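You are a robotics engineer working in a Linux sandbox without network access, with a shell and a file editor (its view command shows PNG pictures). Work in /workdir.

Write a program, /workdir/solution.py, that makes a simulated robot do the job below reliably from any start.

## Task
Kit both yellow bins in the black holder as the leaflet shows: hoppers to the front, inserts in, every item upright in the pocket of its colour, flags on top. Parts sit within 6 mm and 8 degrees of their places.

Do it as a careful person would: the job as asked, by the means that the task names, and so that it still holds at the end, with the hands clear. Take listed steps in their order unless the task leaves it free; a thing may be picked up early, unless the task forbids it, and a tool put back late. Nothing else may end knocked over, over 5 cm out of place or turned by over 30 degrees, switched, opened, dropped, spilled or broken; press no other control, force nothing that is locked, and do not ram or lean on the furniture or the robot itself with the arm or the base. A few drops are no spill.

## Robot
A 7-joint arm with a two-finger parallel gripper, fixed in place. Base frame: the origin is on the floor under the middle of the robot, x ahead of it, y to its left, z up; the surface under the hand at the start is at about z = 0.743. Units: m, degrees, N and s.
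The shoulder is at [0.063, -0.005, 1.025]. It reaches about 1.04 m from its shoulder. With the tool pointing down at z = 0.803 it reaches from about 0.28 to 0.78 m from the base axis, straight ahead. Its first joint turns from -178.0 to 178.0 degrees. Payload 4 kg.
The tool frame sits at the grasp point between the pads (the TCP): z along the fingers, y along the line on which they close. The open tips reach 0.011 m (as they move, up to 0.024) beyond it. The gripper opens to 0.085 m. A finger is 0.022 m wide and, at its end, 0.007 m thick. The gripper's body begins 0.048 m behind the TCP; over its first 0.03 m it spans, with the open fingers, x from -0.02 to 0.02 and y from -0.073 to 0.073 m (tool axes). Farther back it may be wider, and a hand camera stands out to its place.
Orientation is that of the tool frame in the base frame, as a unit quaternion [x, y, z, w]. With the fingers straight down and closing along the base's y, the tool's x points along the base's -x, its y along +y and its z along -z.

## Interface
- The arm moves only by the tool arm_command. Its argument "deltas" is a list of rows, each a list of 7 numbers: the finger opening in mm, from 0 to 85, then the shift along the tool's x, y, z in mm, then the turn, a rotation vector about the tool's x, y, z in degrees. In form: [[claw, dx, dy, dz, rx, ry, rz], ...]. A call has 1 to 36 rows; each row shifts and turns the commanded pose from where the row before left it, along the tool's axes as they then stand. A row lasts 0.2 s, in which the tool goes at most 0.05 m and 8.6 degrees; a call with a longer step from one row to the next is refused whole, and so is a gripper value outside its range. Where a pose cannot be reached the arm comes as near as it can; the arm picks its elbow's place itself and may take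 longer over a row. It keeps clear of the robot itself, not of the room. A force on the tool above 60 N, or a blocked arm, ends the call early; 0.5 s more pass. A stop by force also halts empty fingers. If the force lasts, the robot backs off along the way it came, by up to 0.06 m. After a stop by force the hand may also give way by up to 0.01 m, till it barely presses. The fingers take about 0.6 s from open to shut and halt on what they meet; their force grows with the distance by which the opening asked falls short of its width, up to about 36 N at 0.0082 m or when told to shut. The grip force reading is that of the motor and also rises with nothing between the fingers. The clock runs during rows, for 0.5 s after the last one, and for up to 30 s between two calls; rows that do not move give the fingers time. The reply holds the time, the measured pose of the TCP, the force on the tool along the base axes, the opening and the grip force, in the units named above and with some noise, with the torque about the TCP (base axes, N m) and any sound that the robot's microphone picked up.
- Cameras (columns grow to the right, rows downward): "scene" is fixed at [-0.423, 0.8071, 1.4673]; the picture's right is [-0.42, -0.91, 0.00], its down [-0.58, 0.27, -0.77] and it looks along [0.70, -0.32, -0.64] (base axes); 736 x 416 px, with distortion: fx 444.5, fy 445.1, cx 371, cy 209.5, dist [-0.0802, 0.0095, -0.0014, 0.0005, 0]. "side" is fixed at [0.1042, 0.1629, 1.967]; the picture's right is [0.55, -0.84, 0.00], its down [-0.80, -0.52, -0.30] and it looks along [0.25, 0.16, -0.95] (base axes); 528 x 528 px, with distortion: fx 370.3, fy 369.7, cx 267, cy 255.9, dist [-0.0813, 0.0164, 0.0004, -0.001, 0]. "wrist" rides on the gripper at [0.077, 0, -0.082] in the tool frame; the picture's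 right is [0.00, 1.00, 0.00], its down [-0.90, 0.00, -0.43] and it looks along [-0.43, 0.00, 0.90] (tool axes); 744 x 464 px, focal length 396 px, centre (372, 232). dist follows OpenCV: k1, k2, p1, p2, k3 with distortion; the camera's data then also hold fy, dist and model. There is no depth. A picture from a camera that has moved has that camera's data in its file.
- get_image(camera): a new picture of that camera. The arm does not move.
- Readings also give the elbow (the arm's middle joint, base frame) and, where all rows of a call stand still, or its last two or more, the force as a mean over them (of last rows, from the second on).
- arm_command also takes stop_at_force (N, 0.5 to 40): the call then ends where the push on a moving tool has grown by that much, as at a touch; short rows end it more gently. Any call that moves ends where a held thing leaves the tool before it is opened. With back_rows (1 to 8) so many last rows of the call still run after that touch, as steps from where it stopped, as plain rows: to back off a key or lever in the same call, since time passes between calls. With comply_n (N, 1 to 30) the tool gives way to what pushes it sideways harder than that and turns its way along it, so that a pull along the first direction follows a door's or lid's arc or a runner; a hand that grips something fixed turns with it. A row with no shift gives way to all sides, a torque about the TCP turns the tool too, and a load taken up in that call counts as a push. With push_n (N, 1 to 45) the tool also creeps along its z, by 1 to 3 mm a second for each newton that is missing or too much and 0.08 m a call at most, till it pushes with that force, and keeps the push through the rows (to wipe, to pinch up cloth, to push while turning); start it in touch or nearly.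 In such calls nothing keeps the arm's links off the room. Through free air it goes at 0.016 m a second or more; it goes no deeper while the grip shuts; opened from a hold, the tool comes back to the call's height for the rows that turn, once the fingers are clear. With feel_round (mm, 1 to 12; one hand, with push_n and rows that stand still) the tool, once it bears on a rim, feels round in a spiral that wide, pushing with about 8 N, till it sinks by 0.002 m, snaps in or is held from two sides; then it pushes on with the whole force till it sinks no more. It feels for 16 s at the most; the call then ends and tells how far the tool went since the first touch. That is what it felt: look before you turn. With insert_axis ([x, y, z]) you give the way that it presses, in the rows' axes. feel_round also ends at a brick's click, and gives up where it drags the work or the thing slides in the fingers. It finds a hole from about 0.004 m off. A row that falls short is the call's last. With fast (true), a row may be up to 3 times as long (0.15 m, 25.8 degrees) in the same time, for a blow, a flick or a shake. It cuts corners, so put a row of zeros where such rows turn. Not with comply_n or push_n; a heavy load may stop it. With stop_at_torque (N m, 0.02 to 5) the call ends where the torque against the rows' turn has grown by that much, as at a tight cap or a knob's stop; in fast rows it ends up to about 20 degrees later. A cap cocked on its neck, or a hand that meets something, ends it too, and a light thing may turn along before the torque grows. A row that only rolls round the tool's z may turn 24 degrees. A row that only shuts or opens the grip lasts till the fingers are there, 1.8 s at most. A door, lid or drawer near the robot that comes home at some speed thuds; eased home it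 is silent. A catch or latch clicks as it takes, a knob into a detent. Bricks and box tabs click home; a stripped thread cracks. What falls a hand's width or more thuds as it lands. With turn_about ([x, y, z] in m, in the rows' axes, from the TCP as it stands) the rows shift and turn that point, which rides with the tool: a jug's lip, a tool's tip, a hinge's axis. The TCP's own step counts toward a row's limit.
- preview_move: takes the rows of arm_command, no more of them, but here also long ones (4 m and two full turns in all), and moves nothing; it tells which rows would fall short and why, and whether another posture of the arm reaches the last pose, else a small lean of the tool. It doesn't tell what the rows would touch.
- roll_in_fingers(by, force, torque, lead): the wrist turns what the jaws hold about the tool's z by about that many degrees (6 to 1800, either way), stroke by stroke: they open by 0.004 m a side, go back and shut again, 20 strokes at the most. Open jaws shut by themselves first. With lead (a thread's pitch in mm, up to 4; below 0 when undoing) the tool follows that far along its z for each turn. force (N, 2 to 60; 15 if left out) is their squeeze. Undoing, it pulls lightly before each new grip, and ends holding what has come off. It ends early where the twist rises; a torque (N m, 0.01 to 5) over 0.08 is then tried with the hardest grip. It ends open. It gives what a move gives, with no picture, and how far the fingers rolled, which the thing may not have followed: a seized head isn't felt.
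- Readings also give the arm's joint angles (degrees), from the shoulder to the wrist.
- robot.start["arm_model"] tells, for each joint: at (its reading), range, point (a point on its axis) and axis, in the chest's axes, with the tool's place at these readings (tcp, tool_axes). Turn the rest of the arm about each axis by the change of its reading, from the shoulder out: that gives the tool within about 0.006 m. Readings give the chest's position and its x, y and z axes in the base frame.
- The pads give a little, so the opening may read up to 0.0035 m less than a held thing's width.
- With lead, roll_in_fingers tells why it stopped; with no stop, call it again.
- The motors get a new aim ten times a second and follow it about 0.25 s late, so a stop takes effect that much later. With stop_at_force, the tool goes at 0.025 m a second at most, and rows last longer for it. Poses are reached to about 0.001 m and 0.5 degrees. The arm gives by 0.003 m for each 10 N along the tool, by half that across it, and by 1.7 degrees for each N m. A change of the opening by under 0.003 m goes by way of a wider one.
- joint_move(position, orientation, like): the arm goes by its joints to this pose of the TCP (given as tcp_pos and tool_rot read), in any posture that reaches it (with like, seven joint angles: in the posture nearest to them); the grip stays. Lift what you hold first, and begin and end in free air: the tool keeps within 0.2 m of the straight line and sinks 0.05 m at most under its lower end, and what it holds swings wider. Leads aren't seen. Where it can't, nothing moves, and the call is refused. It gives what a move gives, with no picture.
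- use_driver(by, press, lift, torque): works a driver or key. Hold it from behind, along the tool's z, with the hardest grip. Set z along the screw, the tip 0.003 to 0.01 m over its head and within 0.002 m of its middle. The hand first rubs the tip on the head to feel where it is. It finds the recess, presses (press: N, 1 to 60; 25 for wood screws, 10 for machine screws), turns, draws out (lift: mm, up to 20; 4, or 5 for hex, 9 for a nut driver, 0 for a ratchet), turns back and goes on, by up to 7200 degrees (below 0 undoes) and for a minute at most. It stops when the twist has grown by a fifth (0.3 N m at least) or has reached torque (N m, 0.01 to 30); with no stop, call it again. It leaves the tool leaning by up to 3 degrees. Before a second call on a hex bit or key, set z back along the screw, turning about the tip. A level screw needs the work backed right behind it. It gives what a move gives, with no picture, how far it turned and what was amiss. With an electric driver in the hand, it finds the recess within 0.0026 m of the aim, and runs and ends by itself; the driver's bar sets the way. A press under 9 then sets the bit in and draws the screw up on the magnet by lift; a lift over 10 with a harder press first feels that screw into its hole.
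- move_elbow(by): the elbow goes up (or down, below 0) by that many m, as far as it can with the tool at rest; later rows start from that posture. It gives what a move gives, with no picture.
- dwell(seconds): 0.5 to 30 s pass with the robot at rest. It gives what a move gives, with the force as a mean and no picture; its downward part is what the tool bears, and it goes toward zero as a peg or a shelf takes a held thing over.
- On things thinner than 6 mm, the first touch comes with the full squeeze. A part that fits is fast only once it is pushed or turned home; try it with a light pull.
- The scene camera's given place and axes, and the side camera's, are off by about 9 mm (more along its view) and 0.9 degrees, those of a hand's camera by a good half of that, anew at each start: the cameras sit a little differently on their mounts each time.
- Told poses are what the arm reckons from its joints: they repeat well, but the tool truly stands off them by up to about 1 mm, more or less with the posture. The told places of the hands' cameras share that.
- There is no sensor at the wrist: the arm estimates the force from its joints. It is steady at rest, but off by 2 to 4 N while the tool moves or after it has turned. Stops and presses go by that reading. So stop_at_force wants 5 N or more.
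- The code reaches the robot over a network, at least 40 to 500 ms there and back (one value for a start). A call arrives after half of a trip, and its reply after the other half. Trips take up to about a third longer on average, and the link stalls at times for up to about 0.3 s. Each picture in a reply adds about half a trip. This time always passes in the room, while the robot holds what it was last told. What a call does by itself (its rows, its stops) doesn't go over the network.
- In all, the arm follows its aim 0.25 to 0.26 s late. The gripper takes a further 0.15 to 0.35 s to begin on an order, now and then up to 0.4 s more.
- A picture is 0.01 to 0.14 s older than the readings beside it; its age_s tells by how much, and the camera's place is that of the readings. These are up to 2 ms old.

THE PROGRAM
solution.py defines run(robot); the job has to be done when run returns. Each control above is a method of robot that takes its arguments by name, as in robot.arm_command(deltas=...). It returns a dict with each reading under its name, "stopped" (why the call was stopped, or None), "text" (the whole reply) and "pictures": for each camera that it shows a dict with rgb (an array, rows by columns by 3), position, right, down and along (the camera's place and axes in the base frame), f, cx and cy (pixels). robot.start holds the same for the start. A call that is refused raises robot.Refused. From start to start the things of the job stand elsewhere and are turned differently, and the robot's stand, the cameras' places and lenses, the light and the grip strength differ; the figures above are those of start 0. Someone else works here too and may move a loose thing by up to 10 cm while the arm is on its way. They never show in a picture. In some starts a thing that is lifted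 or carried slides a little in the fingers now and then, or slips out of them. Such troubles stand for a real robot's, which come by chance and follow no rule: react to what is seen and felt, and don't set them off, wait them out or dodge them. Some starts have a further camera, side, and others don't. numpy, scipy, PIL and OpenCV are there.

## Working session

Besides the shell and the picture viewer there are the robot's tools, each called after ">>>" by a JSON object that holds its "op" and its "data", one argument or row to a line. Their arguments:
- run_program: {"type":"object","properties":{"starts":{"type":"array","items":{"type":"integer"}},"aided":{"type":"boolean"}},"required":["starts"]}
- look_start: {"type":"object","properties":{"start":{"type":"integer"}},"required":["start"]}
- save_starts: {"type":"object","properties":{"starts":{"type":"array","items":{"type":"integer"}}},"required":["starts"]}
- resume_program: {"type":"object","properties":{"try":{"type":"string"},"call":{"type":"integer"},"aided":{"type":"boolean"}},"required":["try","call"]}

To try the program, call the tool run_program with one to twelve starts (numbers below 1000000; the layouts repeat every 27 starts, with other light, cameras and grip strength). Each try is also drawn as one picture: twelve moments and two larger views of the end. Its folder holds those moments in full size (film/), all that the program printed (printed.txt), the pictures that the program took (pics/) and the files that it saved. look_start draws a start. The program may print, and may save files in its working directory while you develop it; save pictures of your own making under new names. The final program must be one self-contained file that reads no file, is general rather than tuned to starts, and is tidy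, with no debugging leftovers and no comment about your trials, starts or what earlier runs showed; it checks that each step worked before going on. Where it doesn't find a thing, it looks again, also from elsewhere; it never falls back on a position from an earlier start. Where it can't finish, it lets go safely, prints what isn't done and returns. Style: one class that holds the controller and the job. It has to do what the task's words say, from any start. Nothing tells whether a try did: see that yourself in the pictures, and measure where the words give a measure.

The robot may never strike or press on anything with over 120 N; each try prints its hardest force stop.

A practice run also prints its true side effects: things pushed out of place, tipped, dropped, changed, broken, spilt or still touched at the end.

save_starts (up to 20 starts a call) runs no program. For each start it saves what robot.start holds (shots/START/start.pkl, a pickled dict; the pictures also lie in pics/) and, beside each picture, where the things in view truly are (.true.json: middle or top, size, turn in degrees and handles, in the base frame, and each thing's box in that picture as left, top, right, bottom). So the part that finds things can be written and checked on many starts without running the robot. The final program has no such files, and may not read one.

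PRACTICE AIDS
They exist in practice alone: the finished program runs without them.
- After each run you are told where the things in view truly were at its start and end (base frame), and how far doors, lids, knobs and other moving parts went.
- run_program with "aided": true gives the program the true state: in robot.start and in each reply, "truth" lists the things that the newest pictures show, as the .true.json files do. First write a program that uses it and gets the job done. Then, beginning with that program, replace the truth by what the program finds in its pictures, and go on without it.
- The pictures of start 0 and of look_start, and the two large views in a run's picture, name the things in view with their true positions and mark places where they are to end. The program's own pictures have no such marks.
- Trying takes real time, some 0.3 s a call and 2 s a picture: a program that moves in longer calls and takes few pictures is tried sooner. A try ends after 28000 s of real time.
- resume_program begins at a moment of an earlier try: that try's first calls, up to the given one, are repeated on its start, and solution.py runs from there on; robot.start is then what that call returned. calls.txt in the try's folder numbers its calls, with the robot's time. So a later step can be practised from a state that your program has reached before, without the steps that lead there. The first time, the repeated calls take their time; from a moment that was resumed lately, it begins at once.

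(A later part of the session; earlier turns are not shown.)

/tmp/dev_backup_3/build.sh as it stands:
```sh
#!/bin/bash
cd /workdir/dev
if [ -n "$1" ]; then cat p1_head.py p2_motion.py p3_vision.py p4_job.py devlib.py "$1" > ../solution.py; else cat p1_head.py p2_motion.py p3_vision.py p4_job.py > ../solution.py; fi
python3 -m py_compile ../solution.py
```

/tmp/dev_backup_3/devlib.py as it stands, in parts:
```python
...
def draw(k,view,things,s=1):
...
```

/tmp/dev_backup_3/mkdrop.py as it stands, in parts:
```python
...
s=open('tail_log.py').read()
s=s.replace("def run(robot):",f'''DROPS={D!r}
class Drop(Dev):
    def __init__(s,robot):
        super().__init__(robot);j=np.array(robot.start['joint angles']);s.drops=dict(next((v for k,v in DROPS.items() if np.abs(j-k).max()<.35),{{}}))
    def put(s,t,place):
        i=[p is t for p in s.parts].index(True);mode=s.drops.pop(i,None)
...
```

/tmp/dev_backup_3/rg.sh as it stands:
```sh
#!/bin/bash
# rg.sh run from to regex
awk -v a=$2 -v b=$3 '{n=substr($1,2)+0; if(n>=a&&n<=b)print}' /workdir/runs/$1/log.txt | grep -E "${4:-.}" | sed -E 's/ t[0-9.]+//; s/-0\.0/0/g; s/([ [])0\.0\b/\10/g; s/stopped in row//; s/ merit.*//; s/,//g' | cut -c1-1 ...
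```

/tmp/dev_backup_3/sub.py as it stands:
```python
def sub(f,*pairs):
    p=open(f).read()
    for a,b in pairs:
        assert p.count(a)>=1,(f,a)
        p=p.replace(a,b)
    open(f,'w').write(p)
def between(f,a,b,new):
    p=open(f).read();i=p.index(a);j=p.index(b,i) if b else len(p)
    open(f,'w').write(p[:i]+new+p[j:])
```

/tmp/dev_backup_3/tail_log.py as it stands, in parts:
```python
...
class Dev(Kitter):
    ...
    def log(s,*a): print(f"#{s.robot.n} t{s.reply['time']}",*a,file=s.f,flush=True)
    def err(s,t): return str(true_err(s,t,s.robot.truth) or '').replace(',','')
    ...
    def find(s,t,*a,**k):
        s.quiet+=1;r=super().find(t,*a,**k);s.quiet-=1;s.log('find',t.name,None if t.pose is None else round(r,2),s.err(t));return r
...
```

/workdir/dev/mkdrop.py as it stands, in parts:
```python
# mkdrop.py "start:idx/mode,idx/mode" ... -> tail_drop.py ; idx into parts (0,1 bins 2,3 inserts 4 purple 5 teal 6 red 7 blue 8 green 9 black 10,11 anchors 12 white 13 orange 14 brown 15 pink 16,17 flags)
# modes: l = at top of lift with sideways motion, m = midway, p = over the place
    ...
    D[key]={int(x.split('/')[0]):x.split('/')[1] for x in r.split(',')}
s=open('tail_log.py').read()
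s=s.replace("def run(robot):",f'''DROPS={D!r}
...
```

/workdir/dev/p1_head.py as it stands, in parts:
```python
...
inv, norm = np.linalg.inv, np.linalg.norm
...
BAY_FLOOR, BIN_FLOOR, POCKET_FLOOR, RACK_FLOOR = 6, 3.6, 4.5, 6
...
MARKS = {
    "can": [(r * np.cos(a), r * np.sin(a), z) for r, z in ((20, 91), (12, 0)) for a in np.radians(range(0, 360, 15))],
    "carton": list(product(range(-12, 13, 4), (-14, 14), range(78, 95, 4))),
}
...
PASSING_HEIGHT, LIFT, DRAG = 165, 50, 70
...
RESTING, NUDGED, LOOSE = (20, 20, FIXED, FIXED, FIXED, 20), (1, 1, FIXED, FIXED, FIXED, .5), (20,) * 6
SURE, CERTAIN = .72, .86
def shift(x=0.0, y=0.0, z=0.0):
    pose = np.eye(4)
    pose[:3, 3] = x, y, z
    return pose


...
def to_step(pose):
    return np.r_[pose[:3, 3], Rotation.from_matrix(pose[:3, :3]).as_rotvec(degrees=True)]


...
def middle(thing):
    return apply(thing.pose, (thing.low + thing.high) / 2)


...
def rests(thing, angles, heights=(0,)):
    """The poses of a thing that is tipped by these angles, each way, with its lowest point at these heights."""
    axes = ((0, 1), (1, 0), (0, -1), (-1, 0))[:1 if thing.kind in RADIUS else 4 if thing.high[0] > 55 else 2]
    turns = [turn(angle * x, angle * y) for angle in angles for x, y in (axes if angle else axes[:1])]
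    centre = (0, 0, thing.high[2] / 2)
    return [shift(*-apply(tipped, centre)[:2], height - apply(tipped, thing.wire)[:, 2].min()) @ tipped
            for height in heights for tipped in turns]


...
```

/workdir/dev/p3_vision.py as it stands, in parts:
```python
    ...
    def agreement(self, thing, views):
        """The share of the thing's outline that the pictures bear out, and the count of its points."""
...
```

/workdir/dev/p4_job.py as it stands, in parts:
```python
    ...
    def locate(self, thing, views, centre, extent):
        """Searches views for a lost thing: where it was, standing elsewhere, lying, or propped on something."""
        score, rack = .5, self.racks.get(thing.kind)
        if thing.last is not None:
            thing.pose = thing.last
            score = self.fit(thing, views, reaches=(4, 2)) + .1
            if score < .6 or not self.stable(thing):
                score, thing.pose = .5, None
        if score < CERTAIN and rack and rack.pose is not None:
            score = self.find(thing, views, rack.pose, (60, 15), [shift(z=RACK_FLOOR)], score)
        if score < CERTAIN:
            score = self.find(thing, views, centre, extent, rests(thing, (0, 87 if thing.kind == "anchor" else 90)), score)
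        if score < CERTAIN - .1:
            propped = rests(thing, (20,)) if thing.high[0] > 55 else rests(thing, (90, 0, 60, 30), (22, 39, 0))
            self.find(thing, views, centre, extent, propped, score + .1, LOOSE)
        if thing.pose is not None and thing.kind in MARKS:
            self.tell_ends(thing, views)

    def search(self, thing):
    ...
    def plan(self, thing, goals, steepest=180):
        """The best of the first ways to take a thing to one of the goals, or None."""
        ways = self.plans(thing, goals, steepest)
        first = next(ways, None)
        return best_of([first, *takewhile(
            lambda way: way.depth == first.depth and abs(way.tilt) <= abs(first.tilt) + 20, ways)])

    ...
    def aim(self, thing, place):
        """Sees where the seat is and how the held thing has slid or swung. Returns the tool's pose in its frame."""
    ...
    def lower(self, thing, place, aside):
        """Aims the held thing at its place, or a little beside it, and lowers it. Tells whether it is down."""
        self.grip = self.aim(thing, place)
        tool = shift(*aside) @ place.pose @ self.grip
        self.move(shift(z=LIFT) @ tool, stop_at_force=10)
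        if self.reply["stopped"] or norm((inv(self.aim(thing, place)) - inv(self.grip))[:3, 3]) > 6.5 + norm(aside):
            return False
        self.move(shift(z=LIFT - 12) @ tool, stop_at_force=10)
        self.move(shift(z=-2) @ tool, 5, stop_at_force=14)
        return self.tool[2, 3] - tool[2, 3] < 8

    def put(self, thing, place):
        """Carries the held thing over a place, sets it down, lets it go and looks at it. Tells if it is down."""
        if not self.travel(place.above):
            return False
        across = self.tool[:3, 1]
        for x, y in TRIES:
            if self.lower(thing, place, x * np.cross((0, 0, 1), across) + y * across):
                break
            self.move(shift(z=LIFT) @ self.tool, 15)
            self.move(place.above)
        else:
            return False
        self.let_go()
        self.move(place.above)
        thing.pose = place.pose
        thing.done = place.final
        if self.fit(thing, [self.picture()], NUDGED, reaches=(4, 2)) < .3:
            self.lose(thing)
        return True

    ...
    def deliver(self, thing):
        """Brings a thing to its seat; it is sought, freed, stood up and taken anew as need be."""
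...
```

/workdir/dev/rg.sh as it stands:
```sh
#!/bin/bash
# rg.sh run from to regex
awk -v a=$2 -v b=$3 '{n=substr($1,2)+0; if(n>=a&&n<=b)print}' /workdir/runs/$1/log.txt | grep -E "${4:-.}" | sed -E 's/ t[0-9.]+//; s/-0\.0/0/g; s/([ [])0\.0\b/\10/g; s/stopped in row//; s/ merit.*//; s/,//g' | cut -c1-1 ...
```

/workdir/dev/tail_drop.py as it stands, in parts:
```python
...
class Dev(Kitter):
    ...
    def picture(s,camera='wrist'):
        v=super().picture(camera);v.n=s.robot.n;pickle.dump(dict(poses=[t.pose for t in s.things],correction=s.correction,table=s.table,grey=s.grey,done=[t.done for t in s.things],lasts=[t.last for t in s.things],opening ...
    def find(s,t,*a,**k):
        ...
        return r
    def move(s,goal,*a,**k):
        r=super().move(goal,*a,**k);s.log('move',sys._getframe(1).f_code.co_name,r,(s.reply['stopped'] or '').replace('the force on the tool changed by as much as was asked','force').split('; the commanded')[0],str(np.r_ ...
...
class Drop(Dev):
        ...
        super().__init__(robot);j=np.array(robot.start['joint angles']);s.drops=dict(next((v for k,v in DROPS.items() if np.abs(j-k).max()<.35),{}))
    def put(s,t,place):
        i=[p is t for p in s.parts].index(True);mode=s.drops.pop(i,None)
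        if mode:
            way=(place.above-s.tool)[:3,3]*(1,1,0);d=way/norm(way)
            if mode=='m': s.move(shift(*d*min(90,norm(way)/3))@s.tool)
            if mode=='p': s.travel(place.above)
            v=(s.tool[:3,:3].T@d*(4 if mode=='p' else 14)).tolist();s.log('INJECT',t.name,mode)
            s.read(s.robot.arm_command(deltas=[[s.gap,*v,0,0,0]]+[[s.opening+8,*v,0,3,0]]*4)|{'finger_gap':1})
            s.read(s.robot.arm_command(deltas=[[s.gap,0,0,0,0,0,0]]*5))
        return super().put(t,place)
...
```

```bash
cd /workdir/dev; ./rg.sh 018_start12 0 60 | grep -v "find\|fingers 85"; ls ../runs/018_start12/*.jpg | xargs -n1 basename | tr '\n' ' '
```

```text
#9 fit locate red flag 0 moved [1.3 2.9 -0.3 0.4 0 1.7] err [15.2 -132.3 139.9 -0.1 11.6 180.0]
#9 PICK red flag tilt 10 at [-0. -2.] w 44 depth 0 z 53 lean 0 final True
#10 fingers 62 62.4 0 
#12 fit confirm red flag 0.7 moved [0.2 -0.1 0 0 0 0.2] err [0.1 1.0 -15.7 0.1 0 180.0]
#13 move pick True  [0.1 -0.6 0.1 -0.2 0.1 0.2] F [1.5 -0.6 -2.6] 62.4
#14 fit confirm red flag 0.76 moved [0.1 -0.1 0 0 0 0.3] err [0 0.9 -15.7 0.4 0 180.0]
#15 move pick True  [-0.3 0.3 0.1 0.4 0.2 0] F [-1.2 0.5 0.9] 62.4
#16 fit confirm red flag 0.78 moved [-0.1 -0.5 0 0 0 -0.1] err [-0.4 0.8 -15.7 0.3 0 180.0]
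#17 fingers 37 43.9 28.7 
#18 move pick True  [-0.2 0.3 -1.4 -0.1 -0.2 -0.1] F [-0.1 0.2 0.2] 43.9
#19 move pick True  [0.8 0.2 0.6 0.1 -0.1 0] F [-0.4 0.3 0.1] 43.9
#21 fit aim red flag 0.74 moved [0.1 1.0 -0.4 0.9 -0.1 -0.1] err [0 -0.4 -15.7 -0.2 0.3 180.0]
#21 fit aim white insert 0.67 moved [0.4 -0.5 0 0 0 -0.1] err [0 0.3 0.2 0.2 0 0]
#22 move lower True  [0 -0.4 0.3 0.1 0.3 -0.1] F [0.1 -0.2 -1.2] 43.9
#23 fit aim red flag 0.7 moved [0.1 1.0 0.9 1.4 -0.2 -0.3] err [0 -0.1 -15.4 0 1.7 180.0]
#23 fit aim red flag 0.67 moved [0.1 -1.5 0.7 -0.9 -0.2 -0.2] err [0.5 0.4 -15.4 0 4.4 180.0]
#23 fit aim red flag 0.53 moved [0.1 0 0.1 -0.3 -0.1 -0.2] err [-1.9 -2.0 -16.1 0.1 5.0 180.0]
#23 fit aim red flag 0.5 moved [0.1 -0.7 2.0 -0.1 -0.2 -0.2] err [2.6 2.6 -13.7 0.1 11.2 180.0]
#23 fit aim red flag 0.72 moved [0.1 -0.5 -0.9 -1.6 -0.1 -0.3] err [-4.1 -4.2 -16.9 0 12.3 180.0]
#23 fit aim red flag 0.7 moved [0.2 0.1 3.3 0.6 -0.2 -0.2] err [4.9 4.9 -11.5 0 18.9 180.0]
#23 fit aim red flag 0.63 moved [0.1 4.5 -0.3 3.5 -0.1 -0.4] err [-4.3 -4.4 -16.5 0 14.2 180.0]
#23 fit aim red flag 0.25 moved [0 -0.3 0 -0.3 0 0] err [-0.5 -0.5 -25.2 0.3 0.1 180.0]
#23 fit aim red flag 0.39 moved [0.1 0.1 0.8 0.5 -0.1 0] err [1.3 1.2 -24.3 0.3 5.8 180.0]
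#23 fit aim red flag 0.29 moved [-0.1 -0.6 -0.5 -0.9 0 0] err [-2.3 -2.3 -25.8 0.3 5.6 180.0]
#23 fit aim red flag 0.4 moved [0.1 0.8 1.1 1.0 0 0] err [3.5 3.6 -23.4 0.2 12.2 180.0]
#23 fit aim red flag 0.69 moved [0.1 -3.8 2.5 -1.0 -0.1 -0.3] err [-6.0 -6.2 -21.8 0 11.8 180.0]
#23 fit aim red flag 0.37 moved [0.1 0.7 0.1 0.7 -0.1 0] err [5.9 6.0 -23.3 0.2 19.0 180.0]
#23 fit aim red flag 0.61 moved [0.1 0.5 2.7 2.8 0 -0.2] err [-6.2 -6.3 -21.6 0.2 14.9 180.0]
#23 fit aim red flag 0.63 moved [0 1.7 -2.2 0.3 0 -0.1] err [0.8 0.9 -36.4 0.2 0.6 180.0]
#23 fit aim red flag 0.67 moved [0.1 2.1 -1.4 1.0 -0.1 0] err [2.7 2.7 -35.3 0.3 6.3 180.0]
#23 fit aim red flag 0.34 moved [0 1.1 -0.8 0.4 0 0] err [-1.5 -1.4 -35.1 0.3 4.3 180.0]
#23 fit aim red flag 0.59 moved [0.2 0.5 -1.1 0.1 -0.1 -0.1] err [3.9 3.8 -34.5 0.2 11.4 180.0]
#23 fit aim red flag 0.31 moved [0 -1.8 1.4 -0.4 0 -0.1] err [-5.0 -5.1 -32.2 0.3 11.1 180.0]
#23 fit aim red flag 0.45 moved [0.1 -2.9 -1.2 -2.1 -0.1 0] err [4.5 4.5 -34.3 0.2 16.2 180.0]
#23 fit aim red flag 0.34 moved [0 0.2 1.3 1.2 0 0] err [-6.3 -6.3 -31.9 0.3 16.6 180.0]
#23 fit aim white insert 0.64 moved [-0.3 -0.3 0 0 0 0] err [-0.4 0.3 0.2 0.2 0 0]
#24 move lower True  [0.3 0.1 -0.5 -0.3 0 -0.2] F [-0.3 -0.1 0.2] 43.9
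#25 move lower False  8: force [1.5 1.2 17.4 -0.4 0.5 -0.2] F [1.1 -0.1 1.2] 43.9
#26 move put True  [-0.9 -0.9 0.1 0.2 -0.4 0] F [-1.0 1.3 -0.8] 43.9
#27 move put True  [0.1 0.2 -1.0 0 -0.3 0.3] F [-0.8 1.4 -0.1] 43.9
#28 fit aim red flag 0.74 moved [0 0.9 0.2 1.2 0 -0.1] err [0.2 0.1 -15.5 -0.3 1.5 180.0]
#28 fit aim white insert 0.72 moved [0 0.1 0 0 0 0] err [-0.3 0.4 0.2 0.2 0 0]
#29 move lower True  [0.2 -0.3 0.3 0 0.2 -0.1] F [0.3 0.2 -0.7] 43.9
#30 fit aim red flag 0.74 moved [0.1 0.1 -0.1 0.2 0 -0.1] err [-0.3 -0.1 -15.8 0.2 0.5 178.0]
#30 fit aim white insert 0.67 moved [0.2 0.1 0 0 0 0] err [-0.1 0.4 0.2 0.1 0 0]
#31 move lower True  [0.3 0.2 0.4 0.2 -0.1 0] F [0.5 -0.1 1.2] 43.9
#32 move lower False  9: force [2.2 2.4 16.7 0.1 1.1 -0.2] F [-0.5 -0.1 -0.6] 43.9
#33 move put True  [0 0 0.9 0 0 0] F [-0.3 -0.3 -1.8] 43.9
#34 move put True  [-0.5 -0.2 -0.3 0.1 -0.1 0.2] F [-0.5 -0.6 -0.1] 43.9
#35 fit aim red flag 0.7 moved [0 1.4 0.3 1.7 0 0] err [0.4 1.4 -15.6 -0.3 3.3 179.0]
#35 fit aim red flag 0.73 moved [0 -0.5 0.6 -0.4 0 0] err [1.2 2.3 -15.2 -0.2 6.3 179.0]
#35 fit aim red flag 0.66 moved [0 1.3 -0.5 1.2 0 0] err [-1.2 -0.2 -16.6 -0.2 2.2 179.0]
#35 fit aim red flag 0.7 moved [0.1 1.4 2.1 1.8 0 0] err [3.8 4.7 -13.0 -0.3 14.4 179.0]
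#35 fit aim red flag 0.75 moved [0 0.2 -1.1 -1.2 0 0] err [-3.5 -2.5 -17.0 -0.2 10.6 179.0]
#35 fit aim red flag 0.79 moved [0 -1.6 2.0 -1.0 0 0] err [4.5 5.5 -12.6 -0.3 18.7 179.0]
#35 fit aim red flag 0.66 moved [0 3.5 -1.0 1.8 0 0] err [-4.4 -3.5 -16.9 -0.2 14.6 179.0]
#35 fit aim red flag 0.4 moved [0 -0.2 0 -0.3 0 0.1] err [-0.2 0.8 -25.0 -0.2 1.3 179.0]
#35 fit aim red flag 0.43 moved [0 0.1 0.6 0.7 0 0] err [1.4 2.4 -24.1 -0.2 7.3 179.0]
#35 fit aim red flag 0.46 moved [0 1.7 0 1.4 0 -0.1] err [-1.0 0 -25.1 -0.3 2.0 179.0]
#35 fit aim red flag 0.5 moved [0.1 -2.5 0.7 -1.5 -0.1 0] err [2.2 3.1 -23.9 -0.2 11.2 179.0]
#35 fit aim red flag 0.66 moved [0.1 -4.8 1.6 -2.7 0 0] err [-6.3 -5.3 -22.7 -0.2 12.1 179.0]
#35 fit aim red flag 0.44 moved [0.1 0 2.6 0.5 -0.1 0] err [5.1 6.0 -20.8 -0.2 20.2 179.0]
#35 fit aim red flag 0.67 moved [0.1 0.1 2.4 2.4 0 0] err [-6.2 -5.3 -21.7 -0.2 14.0 179.0]
#35 fit aim red flag 0.47 moved [0 -1.0 0.3 -0.5 0 0] err [-0.8 0.3 -33.7 -0.3 1.1 179.0]
#35 fit aim red flag 0.61 moved [-0.1 -0.7 -2.3 -1.7 0 0] err [1.7 2.8 -36.1 -0.2 4.9 179.0]
#35 fit aim red flag 0.46 moved [-0.1 0.5 -0.1 0.2 0.1 0] err [-1.6 -0.4 -34.1 -0.2 3.2 179.0]
#35 fit aim red flag 0.58 moved [0 1.2 -1.5 0.5 0 0] err [4.5 5.5 -34.4 -0.3 13.1 179.0]
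#35 fit aim red flag 0.43 moved [-0.1 3.4 -0.1 2.2 0 0] err [-2.1 -1.1 -34.4 -0.2 7.1 179.0]
#35 fit aim red flag 0.55 moved [0.1 0.5 -1.4 0.2 -0.1 0] err [6.5 7.4 -33.4 -0.3 19.8 179.0]
#35 fit aim red flag 0.35 moved [0 -4.4 0.1 -3.2 0 0] err [-8.4 -7.4 -32.2 -0.2 19.5 179.0]
#35 fit aim white insert 0.67 moved [-0.1 0.2 0 0 0 0] err [-0.1 0.6 0.2 0.2 0 0]
#36 move lower True  [0 0.6 -0.2 0 -0.1 0] F [-0.5 -0.5 -0.9] 43.9
#37 fit aim red flag 0.64 moved [0 1.1 0.2 1.2 0 -0.1] err [0.8 1.1 -14.8 0.2 1.2 176.0]
#37 fit aim red flag 0.74 moved [0 0.3 0.8 0.5 0 -0.1] err [2.0 2.4 -14.1 0.1 5.5 176.0]
#37 fit aim red flag 0.65 moved [0.1 1.1 -0.6 1.0 -0.1 0] err [-0.8 -0.6 -15.7 0.2 4.1 176.0]
#37 fit aim red flag 0.72 moved [0.1 1.0 1.6 1.6 0 0] err [4.1 4.3 -12.7 0.2 12.5 176.0]
#37 fit aim red flag 0.68 moved [0 -0.5 -1.0 -2.2 0 0] err [-3.2 -3.0 -15.8 0.2 13.3 176.0]
#37 fit aim red flag 0.7 moved [0.2 -1.9 1.7 -1.3 -0.1 0] err [5.0 5.2 -12.3 0.1 16.7 176.0]
#37 fit aim red flag 0.66 moved [0 2.0 -1.5 0.1 0 0] err [-4.5 -4.4 -16.0 0.3 18.0 176.0]
#37 fit aim red flag 0.45 moved [-0.1 0.5 0.7 0.8 0.1 0] err [0.4 0.8 -23.3 0.2 0.7 176.0]
#37 fit aim red flag 0.42 moved [-0.1 -0.5 1.2 0.1 0.1 0] err [1.5 2.0 -22.7 0.2 5.0 176.0]
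#37 fit aim red flag 0.43 moved [-0.1 0.1 0 0.1 0 -0.1] err [-1.3 -1.0 -24.0 0.2 4.9 176.0]
#37 fit aim red flag 0.41 moved [0 0.7 -0.1 0.4 0 -0.1] err [4.4 4.8 -23.3 0.1 11.4 176.0]
#37 fit aim red flag 0.39 moved [-0.1 2.5 0.1 2.1 0 0] err [-2.1 -1.8 -24.0 0.2 8.9 176.0]
#37 fit aim red flag 0.47 moved [0.1 0.4 3.1 1.0 0 0] err [5.6 5.9 -19.5 0.1 18.9 176.0]
#37 fit aim red flag 0.67 moved [0.1 -1.7 2.2 0.6 -0.1 0] err [-6.3 -6.2 -20.2 0.3 17.5 176.0]
#37 fit aim red flag 0.67 moved [0.1 1.8 -1.2 0.7 -0.1 0] err [1.5 1.7 -34.2 0.2 0.7 176.0]
#37 fit aim red flag 0.58 moved [0.1 -2.1 -1.9 -2.3 -0.1 0] err [1.3 1.5 -34.8 0.2 2.6 176.0]
#37 fit aim red flag 0.45 moved [-0.1 0.4 0.9 0.6 0.1 0] err [-1.2 -0.9 -32.1 0.2 4.4 176.0]
#37 fit aim red flag 0.69 moved [-0.1 -0.1 -1.0 -0.5 0 0] err [4.1 4.5 -33.3 0.2 10.5 176.0]
#37 fit aim red flag 0.65 moved [-0.1 2.9 -1.8 0.9 0 0] err [-1.8 -1.5 -35.0 0.2 10.1 176.0]
#37 fit aim red flag 0.62 moved [0 0.5 -0.3 0.2 0 -0.1] err [6.6 7.0 -31.6 0.1 18.2 176.0]
#37 fit aim red flag 0.39 moved [0 2.8 -0.2 1.6 0 -0.1] err [-4.1 -3.9 -32.8 0.2 16.5 176.0]
#37 fit aim white insert 0.74 moved [0.2 -0.1 0 0 0 0] err [0 0.4 0.2 0.1 0 0]
#38 move lower True  [-0.1 -0.6 0.2 -0.1 0 -0.1] F [0.6 0.3 0.3] 43.9
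#39 move lower False  10: force [2.8 2.6 15.0 -0.1 0.7 -0.1] F [0.2 -0.3 0] 43.9
#40 move put True  [0.3 0.2 0.5 0 0.1 0] F [0.2 -2.0 -2.0] 43.9
#41 move put True  [-0.5 -0.5 -0.1 -0.1 0.1 0] F [0.2 -1.3 -0.8] 43.9
#42 fit aim red flag 0.65 moved [0.1 1.8 0 1.8 -0.1 -0.1] err [1.3 1.8 -15.1 -0.2 5.4 168.0]
#42 fit aim red flag 0.71 moved [0.1 2.5 1.1 2.7 -0.1 -0.1] err [3.1 3.6 -13.6 -0.2 11.2 168.0]
#42 fit aim red flag 0.67 moved [0.1 -1.3 -1.7 -2.0 -0.1 -0.1] err [-1.6 -1.1 -17.0 -0.2 3.5 168.0]
#42 fit aim red flag 0.68 moved [0.1 -0.2 0.9 0.3 -0.1 -0.1] err [3.8 4.2 -13.4 -0.2 14.8 168.0]
#42 fit aim red flag 0.73 moved [0 0 -1.7 -1.6 0 0] err [-2.9 -2.4 -16.9 -0.1 9.1 168.0]
#42 fit aim red flag 0.68 moved [0.2 -3.1 1.1 -2.5 -0.1 0] err [4.6 5.1 -12.9 -0.2 19.1 168.0]
#42 fit aim red flag 0.67 moved [0 2.0 1.0 2.8 0 -0.1] err [-4.6 -4.1 -14.0 -0.2 11.7 168.0]
#42 fit aim red flag 0.4 moved [-0.1 0.2 -0.5 -0.4 0.1 0] err [0.7 1.4 -24.6 -0.1 3.1 168.0]
#42 fit aim red flag 0.47 moved [0 -1.2 -0.4 -1.2 0 0] err [1.6 2.2 -24.4 -0.1 7.3 168.0]
#42 fit aim red flag 0.45 moved [-0.1 2.4 -0.3 1.4 0.1 0] err [0.1 0.7 -24.7 -0.1 0.2 168.0]
#42 fit aim red flag 0.44 moved [0.1 0 0.8 0.1 -0.1 0.1] err [4.0 4.4 -22.5 -0.1 14.7 168.0]
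#42 fit aim red flag 0.71 moved [0 -3.3 2.4 -1.8 0 -0.1] err [-4.8 -4.3 -21.4 -0.2 9.3 168.0]
#42 fit aim red flag 0.45 moved [0.2 -2.3 0.8 -1.6 -0.1 0] err [5.1 5.4 -21.9 -0.1 19.9 168.0]
#42 fit aim red flag 0.71 moved [-0.1 1.6 3.1 3.6 0 -0.2] err [-4.8 -4.2 -20.7 -0.2 10.8 168.0]
#42 fit aim red flag 0.77 moved [0.1 1.3 -1.6 -0.2 -0.1 -0.1] err [1.6 2.0 -34.7 -0.2 3.4 168.0]
#42 fit aim red flag 0.65 moved [0 -0.6 -1.6 -1.3 0 -0.1] err [2.3 2.8 -34.5 -0.2 7.2 168.0]
#42 fit aim red flag 0.43 moved [0 0.5 -0.4 0.3 0 0] err [-0.9 -0.4 -33.7 -0.1 1.2 168.0]
#42 fit aim red flag 0.57 moved [0 1.0 -1.0 0.6 0 0] err [4.8 5.4 -32.9 -0.2 15.1 168.0]
#42 fit aim red flag 0.8 moved [0.1 3.6 -1.7 1.2 -0.1 0] err [-1.1 -0.7 -35.3 -0.1 6.3 168.0]
#42 fit aim red flag 0.6 moved [0.1 -1.1 -1.0 -0.9 -0.1 0] err [6.1 6.6 -32.2 -0.2 20.6 168.0]
#42 fit aim red flag 0.46 moved [0 -4.4 0 -4.0 0 0.1] err [-7.5 -7.0 -32.0 0 18.5 168.0]
#42 fit aim white insert 0.67 moved [-0.2 -0.1 0 0 0 0] err [-0.2 0.5 0.2 0.2 0 0]
#43 move lower True  [0.2 0.4 -0.3 0.2 -0.2 -0.2] F [0.1 -0.3 0.8] 43.9
#44 fit aim red flag 0.71 moved [-0.1 0.6 -0.6 0.1 0.1 0] err [2.2 3.2 -36.8 0.4 0.2 174.0]
#44 fit aim red flag 0.72 moved [0 -2.3 0.4 -1.5 0 0] err [3.4 4.3 -35.3 0.4 3.2 174.0]
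#44 fit aim red flag 0.71 moved [0 2.6 -1.8 0.3 0 0] err [0.6 1.4 -38.4 0.5 4.9 174.0]
#44 fit aim red flag 0.73 moved [0 -1.4 0.8 -0.9 0 0] err [7.2 8.2 -33.7 0.4 9.9 174.0]
#44 fit aim red flag 0.44 moved [0 -2.0 -0.1 -1.9 0 0] err [-5.4 -4.7 -36.1 0.4 13.1 174.0]
#44 fit aim red flag 0.73 moved [0.1 2.3 -2.0 1.1 0 0] err [13.5 14.5 -33.6 0.3 18.9 174.0]
#44 fit aim red flag 0.35 moved [0 0.7 -0.6 -0.5 0 -0.1] err [-8.0 -7.4 -36.3 0.4 18.7 174.0]
#44 fit aim red flag 0.75 moved [-0.1 0.1 -0.1 -0.2 0.1 0] err [1.9 2.8 -45.3 0.4 0.5 174.0]
#44 fit aim red flag 0.63 moved [0.1 -2.5 0.7 -1.3 -0.1 0] err [3.3 4.0 -44.0 0.4 3.5 174.0]
#44 fit aim red flag 0.72 moved [0 -0.6 -0.1 -0.6 0 -0.1] err [-1.3 -0.6 -45.5 0.4 5.8 174.0]
#44 fit aim red flag 0.74 moved [0 2.5 -1.6 0.8 0 0] err [9.8 10.8 -44.5 0.4 11.6 174.0]
#44 fit aim red flag 0.75 moved [0 4.4 -0.4 2.3 0 0] err [-2.0 -1.4 -46.4 0.5 8.9 174.0]
#44 fit aim red flag 0.72 moved [0 0.2 -0.1 0.2 0 -0.1] err [11.9 13.0 -41.4 0.3 17.9 174.0]
#44 fit aim red flag 0.42 moved [0 1.2 0.3 0.8 0 -0.1] err [-7.8 -7.2 -44.5 0.4 17.4 174.0]
#44 fit aim red flag 0.75 moved [0.2 -4.1 0.3 -2.1 -0.1 0] err [-0.4 0.2 -53.9 0.4 2.3 174.0]
#44 fit aim red flag 0.7 moved [0.1 2.8 -1.3 1.0 0 0] err [6.5 7.3 -54.6 0.4 5.7 174.0]
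#44 fit aim red flag 0.74 moved [0.1 -0.4 0.1 -0.3 0 -0.1] err [-1.2 -0.5 -54.4 0.4 5.5 174.0]
#44 fit aim red flag 0.72 moved [0.3 1.4 0.3 1.1 -0.2 -0.1] err [8.9 9.5 -51.9 0.3 11.8 174.0]
#44 fit aim red flag 0.79 moved [0 2.9 -0.5 1.2 0 0] err [-2.8 -2.1 -55.3 0.4 10.1 174.0]
#44 fit aim red flag 0.7 moved [-0.3 -1.1 1.5 -0.3 0.2 0] err [10.6 12.0 -49.1 0.4 17.5 174.0]
#44 fit aim red flag 0.48 moved [0.1 -1.8 -0.1 -0.9 0 -0.1] err [-9.4 -9.0 -53.2 0.4 19.2 174.0]
#44 fit aim white insert 0.65 moved [0.3 0.2 0 0 0 0] err [0.1 0.4 0.2 0.1 0 0]
#45 move lower True  [-0.4 -1.0 0.3 0 -0.2 0.3] F [1.4 0.4 0.6] 43.9
#46 move lower True  [0.2 0.5 -0.5 -0.2 0.2 0.2] F [-0.8 -0.4 -0.6] 43.9
#47 SOUND heard: thud
#47 fingers 50.9 51.2 0.2 
#48 move let_go True  [0.5 -0.2 0.9 0 0 0] F [-3.1 1.4 -2.1] 51.2
#49 move put True  [0.2 -0.5 -0.9 -0.1 -0.1 0] F [-2.3 0.8 -0.7] 51.2
#50 fit put red flag 0.03 moved [0 0.2 0 0 0 0] err [31.2 30.6 96.9 0.1 0 90.0]
#50 LOSE put red flag [31.2 30.6 96.9 0.1 0 90.0]
#59 LOSE recheck green flag 
#59 fit locate red flag 0.05 moved [-0.7 2.2 0 0 0 -0.3] err [32.3 32.6 96.9 -0.2 0 90.0]
#59 fit locate green flag 0 moved [0 0 0 0 0 0] err 
#59 SAY red flag: no way to take it
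#59 END real 217
v003.jpg v012.jpg v014.jpg v016.jpg v021.jpg v023.jpg v028.jpg v030.jpg v035.jpg v037.jpg v042.jpg v044.jpg v050.jpg v053.jpg 
```

```bash
cd /workdir/dev; python3 - <<'E'
from sub import *
between('p4_job.py','        self.grip = self.aim(thing, place)\n','    def put(self','''        grip = self.aim(thing, place)
        tool = shift(*aside) @ place.pose @ grip
        self.move(shift(z=LIFT) @ tool, stop_at_force=10)
        if self.reply["stopped"] or norm((inv(self.aim(thing, place)) - inv(grip))[:3, 3]) > 6.5 + norm(aside):
            return False
        slid = max(0, (tool - place.pose @ self.grip)[2, 3])
        self.move(shift(z=LIFT - 12) @ tool, stop_at_force=10)
        self.move(shift(z=-2 - slid) @ tool, 5, stop_at_force=14)
        return self.tool[2, 3] - tool[2, 3] < 8

''')
between('p4_job.py','        if score < CERTAIN and rack and','        if thing.pose is not None and thing.kind in MARKS','''        if score < CERTAIN and rack and rack.pose is not None:
            racked = [shift(z=RACK_FLOOR)] + rests(thing, (90, 180), rack.high[2:])
            score = self.find(thing, views, rack.pose, (75, 30), racked, score)
        if score < CERTAIN:
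            flat = rests(thing, (0, 87 if thing.kind == "anchor" else 90, 180))
            score = self.find(thing, views, centre, extent, flat, score)
        if score < SURE:
            propped = rests(thing, (20,)) if thing.high[0] > 55 else rests(thing, (90, 0, 60, 30), (20, 39, 0))
            self.find(thing, views, centre, extent, propped, score + .1, LOOSE)
''')
sub('p1_head.py',("(axes if angle else axes[:1])","(axes if angle % 180 else axes[:1])"))
sub('tail_log.py',("    def move(s,goal","""    def aim(s,t,place):
        s.quiet+=1;r=super().aim(t,place);s.quiet-=1;v=s.v
        s.log('aim',t.name,round(s.agreement(t,[v])[0],2),'moved',str(to_step(s.grip@inv(r)).round(1).tolist()).replace(',',''),'err',s.err(t));cv2.imwrite(f'v{v.n:03d}.jpg',draw(s,v,[t,t.parent]));return r
    def drag(s,t,plan): s.log('DRAG',t.name,plan.way.round(),middle(t).round());super().drag(t,plan)
    def move(s,goal"""),("v.n=s.robot.n;","v.n=s.robot.n;s.v=v;"))
sub('mkdrop.py',("    def put(s,t,place):","""    def deliver(s,t):
        if not hasattr(s,'only'): s.only=list(s.drops)
        i=[p is t for p in s.parts].index(True)
        if i<4 or i in s.only or not s.only: super().deliver(t)
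        t.done=True
    def put(s,t,place):"""))
E
python3 mkdrop.py 12:16/l,17/l,8/l 5:10/l,16/m,7/l 9:11/l,17/l,9/l 10:10/l,16/l,14/l 15:11/l,16/l,17/m 17:10/l,11/l,17/l && ./build.sh tail_drop.py
```

```text
(no output)
```

>>> {"op": "run_program", "data": {
  "starts": [12,5,9,10,15,17],
  "aided": true
}}

```text
start 12: the program ran to its end; ended at 1345 s after 506 calls; force stops 0; side effects: kit lock on the floor; picture: runs/019_start12/film.png
truly, at the start (base frame, m): pocket insert middle [0.294, 0.549, 0.802], turned 45.0 degrees; kit bin middle [0.136, 0.672, 0.803], turned 136.0 degrees; chain spray can middle [0.29, 0.353, 0.804], turned -31.0 degrees; grease cartridge middle [0.615, 0.085, 0.806], turned -61.0 degrees; threadlocker bottle middle [0.649, -0.091, 0.801], turned -38.0 degrees; oil bottle middle [0.231, 0.428, 0.801], turned -72.0 degrees; sensor carton middle [0.669, 0.013, 0.799], turned -43.0 degrees; fuse carton middle [0.359, 0.698, 0.799], turned -32.0 degrees; kit flag middle [0.45, 0.561, 0.767], turned -78.0 degrees; pocket insert middle [0.738, 0.099, 0.802], turned 47.0 degrees; kit bin middle [0.922, -0.063, 0.803], turned -57.0 degrees; safety pin carton middle [0.71, -0.039, 0.799], turned -60.0 degrees; shim carton middle [0.18, 0.454, 0.799], turned -141.0 degrees; floor anchor middle [0.575, 0.023, 0.811], turned -67.0 degrees; floor anchor middle [0.6, -0.032, 0.811], turned -64.0 degrees; resin cartridge middle [0.218, 0.295, 0.806], turned -166.0 degrees
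truly, at the end (base frame, m): pocket insert middle [0.424, 0.337, 0.812], turned -45.0 degrees; kit bin middle [0.416, 0.327, 0.809], turned 135.0 degrees; chain spray can middle [0.29, 0.353, 0.804], turned -31.0 degrees; grease cartridge middle [0.615, 0.085, 0.806], turned -61.0 degrees; threadlocker bottle middle [0.552, -0.344, 0.013], turned 161.0 degrees; oil bottle middle [0.231, 0.428, 0.801], turned -72.0 degrees; sensor carton middle [0.358, 0.311, 0.813], turned 135.0 degrees; fuse carton middle [0.359, 0.698, 0.799], turned -32.0 degrees; kit flag middle [0.424, 0.338, 0.88], turned -45.0 degrees; pocket insert middle [0.546, 0.215, 0.812], turned -45.0 degrees; kit bin middle [0.537, 0.205, 0.809], turned 135.0 degrees; safety pin carton middle [0.709, -0.039, 0.799], turned -59.0 degrees; shim carton middle [0.18, 0.454, 0.799], turned -141.0 degrees; floor anchor middle [0.575, 0.023, 0.811], turned -67.0 degrees; floor anchor middle [0.6, -0.032, 0.811], turned -64.0 degrees; resin cartridge middle [0.218, 0.295, 0.806], turned -166.0 degrees
green carton: slipped out of the fingers
green carton: not where it was
green carton: not where it was
green carton: not where it was
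green carton: not where it was
red flag: slipped out of the fingers
green flag: slipped out of the fingers
Both kits are complete.

start 5: the program ran to its end; ended at 1018 s after 438 calls; force stops 0; side effects: none; picture: runs/019_start5/film.png
truly, at the start (base frame, m): pocket insert middle [0.296, 0.481, 0.802], turned 45.0 degrees; kit bin middle [0.08, 0.606, 0.803], turned 149.0 degrees; chain spray can middle [0.321, 0.308, 0.804], turned -95.0 degrees; grease cartridge middle [0.576, 0.028, 0.806], turned 161.0 degrees; threadlocker bottle middle [0.689, -0.069, 0.801], turned -46.0 degrees; oil bottle middle [0.176, 0.321, 0.801], turned -44.0 degrees; sensor carton middle [0.642, -0.039, 0.799], turned -44.0 degrees; fuse carton middle [0.174, 0.395, 0.799], turned -26.0 degrees; kit flag middle [0.415, 0.507, 0.767], turned -42.0 degrees; pocket insert middle [0.77, -0.008, 0.802], turned 49.0 degrees; kit bin middle [0.948, -0.13, 0.803], turned -46.0 degrees; safety pin carton middle [0.72, -0.107, 0.799], turned -128.0 degrees; shim carton middle [0.252, 0.339, 0.799], turned -59.0 degrees; floor anchor middle [0.55, -0.048, 0.811], turned -52.0 degrees; floor anchor middle [0.587, -0.094, 0.811], turned -49.0 degrees; resin cartridge middle [0.216, 0.272, 0.806], turned -146.0 degrees
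truly, at the end (base frame, m): pocket insert middle [0.427, 0.264, 0.812], turned -45.0 degrees; kit bin middle [0.417, 0.256, 0.809], turned 135.0 degrees; chain spray can middle [0.454, 0.331, 0.818], turned 72.0 degrees; grease cartridge middle [0.576, 0.028, 0.806], turned 161.0 degrees; threadlocker bottle middle [0.689, -0.069, 0.801], turned -46.0 degrees; oil bottle middle [0.176, 0.321, 0.801], turned -44.0 degrees; sensor carton middle [0.642, -0.039, 0.799], turned -44.0 degrees; fuse carton middle [0.174, 0.395, 0.799], turned -26.0 degrees; kit flag middle [0.168, 0.516, 0.743], turned -135.0 degrees; pocket insert middle [0.548, 0.143, 0.812], turned -45.0 degrees; kit bin middle [0.538, 0.135, 0.809], turned 135.0 degrees; safety pin carton middle [0.72, -0.107, 0.799], turned -128.0 degrees; shim carton middle [0.252, 0.339, 0.799], turned -59.0 degrees; floor anchor middle [0.549, -0.048, 0.811], turned -52.0 degrees; floor anchor middle [0.617, 0.009, 0.75], turned -18.0 degrees; resin cartridge middle [0.216, 0.272, 0.806], turned -146.0 degrees
white insert: slipped out of the fingers
blue can: slipped out of the fingers
steel anchor: slipped out of the fingers
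steel anchor: no way to take it
red flag: slipped out of the fingers
red flag: not where it was
red flag: not where it was
red flag: not where it was
red flag: not where it was
red flag: not where it was
red flag: not where it was
Both kits are complete.

start 9: the program ran to its end; ended at 1282 s after 428 calls; force stops 0; side effects: none; picture: runs/019_start9/film.png
truly, at the start (base frame, m): pocket insert middle [0.497, 0.249, 0.802], turned 4.0 degrees; kit bin middle [0.411, 0.517, 0.803], turned 89.0 degrees; chain spray can middle [0.78, 0.268, 0.804], turned 105.0 degrees; grease cartridge middle [0.618, -0.08, 0.806], turned 15.0 degrees; threadlocker bottle middle [0.294, -0.295, 0.801], turned -93.0 degrees; oil bottle middle [0.367, 0.162, 0.801], turned -72.0 degrees; sensor carton middle [0.592, -0.267, 0.799], turned -79.0 degrees; fuse carton middle [0.389, 0.225, 0.799], turned -73.0 degrees; kit flag middle [0.663, 0.137, 0.767], turned -67.0 degrees; pocket insert middle [0.491, -0.348, 0.802], turned 4.0 degrees; kit bin middle [0.43, -0.599, 0.803], turned -109.0 degrees; safety pin carton middle [0.366, -0.423, 0.799], turned -76.0 degrees; shim carton middle [0.303, 0.391, 0.799], turned -144.0 degrees; floor anchor middle [0.359, -0.295, 0.811], turned -90.0 degrees; floor anchor middle [0.36, -0.355, 0.811], turned -87.0 degrees; resin cartridge middle [0.308, 0.142, 0.806], turned -40.0 degrees
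truly, at the end (base frame, m): pocket insert middle [0.437, 0.036, 0.812], turned -90.0 degrees; kit bin middle [0.426, 0.036, 0.809], turned 90.0 degrees; chain spray can middle [0.78, 0.268, 0.804], turned 105.0 degrees; grease cartridge middle [0.618, -0.08, 0.806], turned 15.0 degrees; threadlocker bottle middle [0.294, -0.295, 0.801], turned -93.0 degrees; oil bottle middle [0.367, 0.162, 0.801], turned -72.0 degrees; sensor carton middle [0.592, -0.267, 0.799], turned -79.0 degrees; fuse carton middle [0.37, 0.008, 0.813], turned 90.0 degrees; kit flag middle [0.663, 0.137, 0.767], turned -67.0 degrees; pocket insert middle [0.436, -0.135, 0.812], turned -90.0 degrees; kit bin middle [0.425, -0.135, 0.809], turned 90.0 degrees; safety pin carton middle [0.366, -0.423, 0.799], turned -76.0 degrees; shim carton middle [0.303, 0.391, 0.799], turned -144.0 degrees; floor anchor middle [0.425, -0.277, 0.75], turned 82.0 degrees; floor anchor middle [0.36, -0.356, 0.811], turned -87.0 degrees; resin cartridge middle [0.308, 0.142, 0.806], turned -40.0 degrees
black carton: slipped out of the fingers
steel anchor: slipped out of the fingers
steel anchor: not where it was
steel anchor: not where it was
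steel anchor: not where it was
steel anchor: not where it was
steel anchor: not where it was
steel anchor: not where it was
steel anchor: not where it was
steel anchor: not where it was
green flag: slipped out of the fingers
green flag: not where it was
green flag: not where it was
green flag: not where it was
green flag: not where it was
green flag: not where it was
green flag: not where it was
green flag: not where it was
Both kits are complete.

start 10: the program ran to its end; ended at 403 s after 147 calls; force stops 0; side effects: none; picture: runs/019_start10/film.png
truly, at the start (base frame, m): pocket insert middle [0.528, 0.236, 0.802], turned -4.0 degrees; kit bin middle [0.46, 0.439, 0.803], turned 86.0 degrees; chain spray can middle [0.327, -0.104, 0.804], turned -91.0 degrees; grease cartridge middle [0.446, -0.313, 0.806], turned 46.0 degrees; threadlocker bottle middle [0.383, -0.459, 0.801], turned -84.0 degrees; oil bottle middle [0.356, 0.116, 0.801], turned -96.0 degrees; sensor carton middle [0.445, -0.387, 0.799], turned -65.0 degrees; fuse carton middle [0.424, 0.247, 0.799], turned -45.0 degrees; kit flag middle [0.645, 0.112, 0.767], turned -97.0 degrees; pocket insert middle [0.556, -0.408, 0.802], turned -5.0 degrees; kit bin middle [0.556, -0.656, 0.803], turned -73.0 degrees; safety pin carton middle [0.369, -0.553, 0.799], turned -103.0 degrees; shim carton middle [0.392, 0.311, 0.799], turned 126.0 degrees; floor anchor middle [0.356, -0.329, 0.811], turned -71.0 degrees; floor anchor middle [0.377, -0.386, 0.811], turned -68.0 degrees; resin cartridge middle [0.422, 0.127, 0.806], turned -92.0 degrees
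truly, at the end (base frame, m): pocket insert middle [0.488, -0.012, 0.812], turned -90.0 degrees; kit bin middle [0.476, -0.013, 0.809], turned 90.0 degrees; chain spray can middle [0.689, -0.04, 0.804], turned -105.0 degrees; grease cartridge middle [0.461, -0.312, 0.806], turned 24.0 degrees; threadlocker bottle middle [0.383, -0.459, 0.801], turned -84.0 degrees; oil bottle middle [0.356, 0.116, 0.801], turned -96.0 degrees; sensor carton middle [0.445, -0.387, 0.799], turned -65.0 degrees; fuse carton middle [0.424, 0.247, 0.799], turned -45.0 degrees; kit flag middle [0.645, 0.112, 0.767], turned -97.0 degrees; pocket insert middle [0.485, -0.185, 0.812], turned -90.0 degrees; kit bin middle [0.474, -0.185, 0.809], turned 90.0 degrees; safety pin carton middle [0.369, -0.553, 0.799], turned -103.0 degrees; shim carton middle [0.392, 0.311, 0.799], turned 126.0 degrees; floor anchor middle [0.355, -0.329, 0.811], turned -69.0 degrees; floor anchor middle [0.397, -0.315, 0.775], turned -110.0 degrees; resin cartridge middle [0.422, 0.127, 0.806], turned -92.0 degrees
steel anchor: slipped out of the fingers
CRASH ValueError('a cannot be empty unless no samples are taken')

start 15: the program ran to its end; ended at 1170 s after 516 calls; force stops 0; side effects: none; picture: runs/019_start15/film.png
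truly, at the start (base frame, m): pocket insert middle [0.232, 0.535, 0.802], turned 46.0 degrees; kit bin middle [0.046, 0.711, 0.803], turned 154.0 degrees; chain spray can middle [0.212, 0.402, 0.804], turned -53.0 degrees; grease cartridge middle [0.628, 0.349, 0.806], turned -12.0 degrees; threadlocker bottle middle [0.7, -0.041, 0.801], turned -33.0 degrees; oil bottle middle [0.117, 0.399, 0.801], turned -47.0 degrees; sensor carton middle [0.482, 0.032, 0.799], turned -19.0 degrees; fuse carton middle [0.142, 0.444, 0.799], turned -41.0 degrees; kit flag middle [0.364, 0.608, 0.767], turned -43.0 degrees; pocket insert middle [0.704, 0.098, 0.802], turned 47.0 degrees; kit bin middle [0.823, -0.084, 0.803], turned 134.0 degrees; safety pin carton middle [0.515, -0.026, 0.799], turned -161.0 degrees; shim carton middle [0.083, 0.531, 0.799], turned 53.0 degrees; floor anchor middle [0.537, 0.069, 0.811], turned -20.0 degrees; floor anchor middle [0.593, 0.05, 0.811], turned -17.0 degrees; resin cartridge middle [0.158, 0.346, 0.806], turned -138.0 degrees
truly, at the end (base frame, m): pocket insert middle [0.354, 0.336, 0.812], turned -45.0 degrees; kit bin middle [0.346, 0.328, 0.809], turned 135.0 degrees; chain spray can middle [0.212, 0.402, 0.804], turned -53.0 degrees; grease cartridge middle [0.628, 0.349, 0.806], turned -12.0 degrees; threadlocker bottle middle [0.7, -0.041, 0.801], turned -33.0 degrees; oil bottle middle [0.117, 0.399, 0.801], turned -47.0 degrees; sensor carton middle [0.482, 0.032, 0.799], turned -19.0 degrees; fuse carton middle [0.142, 0.444, 0.799], turned -41.0 degrees; kit flag middle [0.364, 0.608, 0.767], turned -43.0 degrees; pocket insert middle [0.476, 0.216, 0.812], turned -45.0 degrees; kit bin middle [0.468, 0.206,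 0.809], turned 135.0 degrees; safety pin carton middle [0.515, -0.026, 0.799], turned -161.0 degrees; shim carton middle [0.083, 0.531, 0.799], turned 53.0 degrees; floor anchor middle [0.59, 0.075, 0.75], turned 72.0 degrees; floor anchor middle [0.503, 0.189, 0.819], turned -103.0 degrees; resin cartridge middle [0.158, 0.346, 0.806], turned -138.0 degrees
steel anchor: slipped out of the fingers
red flag: not where it was
red flag: not where it was
red flag: not where it was
red flag: not where it was
red flag: not where it was
red flag: not where it was
red flag: not where it was
red flag: not where it was
red flag: not where it was
green flag: slipped out of the fingers
Both kits are complete.

start 17: the program ran to its end; ended at 2459 s after 855 calls; force stops 0; side effects: none; picture: runs/019_start17/film.png
truly, at the start (base frame, m): pocket insert middle [0.216, 0.627, 0.802], turned 46.0 degrees; kit bin middle [0.049, 0.786, 0.803], turned 151.0 degrees; chain spray can middle [0.2, 0.469, 0.804], turned 133.0 degrees; grease cartridge middle [0.677, 0.392, 0.806], turned 90.0 degrees; threadlocker bottle middle [0.588, -0.013, 0.801], turned -33.0 degrees; oil bottle middle [0.138, 0.44, 0.801], turned -38.0 degrees; sensor carton middle [0.548, 0.139, 0.799], turned -22.0 degrees; fuse carton middle [0.563, 0.532, 0.799], turned -55.0 degrees; kit flag middle [0.364, 0.657, 0.767], turned -40.0 degrees; pocket insert middle [0.686, 0.179, 0.802], turned 44.0 degrees; kit bin middle [0.871, 0.035, 0.803], turned 154.0 degrees; safety pin carton middle [0.644, 0.021, 0.799], turned -110.0 degrees; shim carton middle [0.02, 0.545, 0.799], turned -137.0 degrees; floor anchor middle [0.503, 0.098, 0.811], turned -54.0 degrees; floor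 anchor middle [0.54, 0.05, 0.811], turned -51.0 degrees; resin cartridge middle [0.165, 0.535, 0.806], turned 74.0 degrees
truly, at the end (base frame, m): pocket insert middle [0.355, 0.405, 0.812], turned -45.0 degrees; kit bin middle [0.346, 0.398, 0.809], turned 135.0 degrees; chain spray can middle [0.2, 0.469, 0.804], turned 133.0 degrees; grease cartridge middle [0.677, 0.392, 0.806], turned 90.0 degrees; threadlocker bottle middle [0.588, -0.013, 0.801], turned -33.0 degrees; oil bottle middle [0.138, 0.44, 0.801], turned -38.0 degrees; sensor carton middle [0.708, 0.106, 0.799], turned -75.0 degrees; fuse carton middle [0.563, 0.532, 0.799], turned -55.0 degrees; kit flag middle [0.366, 0.66, 0.767], turned -45.0 degrees; pocket insert middle [0.477, 0.284, 0.812], turned -45.0 degrees; kit bin middle [0.468, 0.277, 0.809], turned 135.0 degrees; safety pin carton middle [0.644, 0.021, 0.799], turned -110.0 degrees; shim carton middle [0.02, 0.545, 0.799], turned -137.0 degrees; floor anchor middle [0.503, 0.258, 0.819], turned 33.0 degrees; floor anchor middle [0.451, 0.311, 0.819], turned -59.0 degrees; resin cartridge middle [0.165, 0.535, 0.806], turned 74.0 degrees
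steel anchor: slipped out of the fingers
steel anchor: no way to take it
steel anchor: slipped out of the fingers
steel anchor: not where it was
steel anchor: the hand was stopped on the way down
steel anchor: slipped out of the fingers
green flag: slipped out of the fingers
green flag: slipped out of the fingers
green flag: slipped out of the fingers
Both kits are complete.
```

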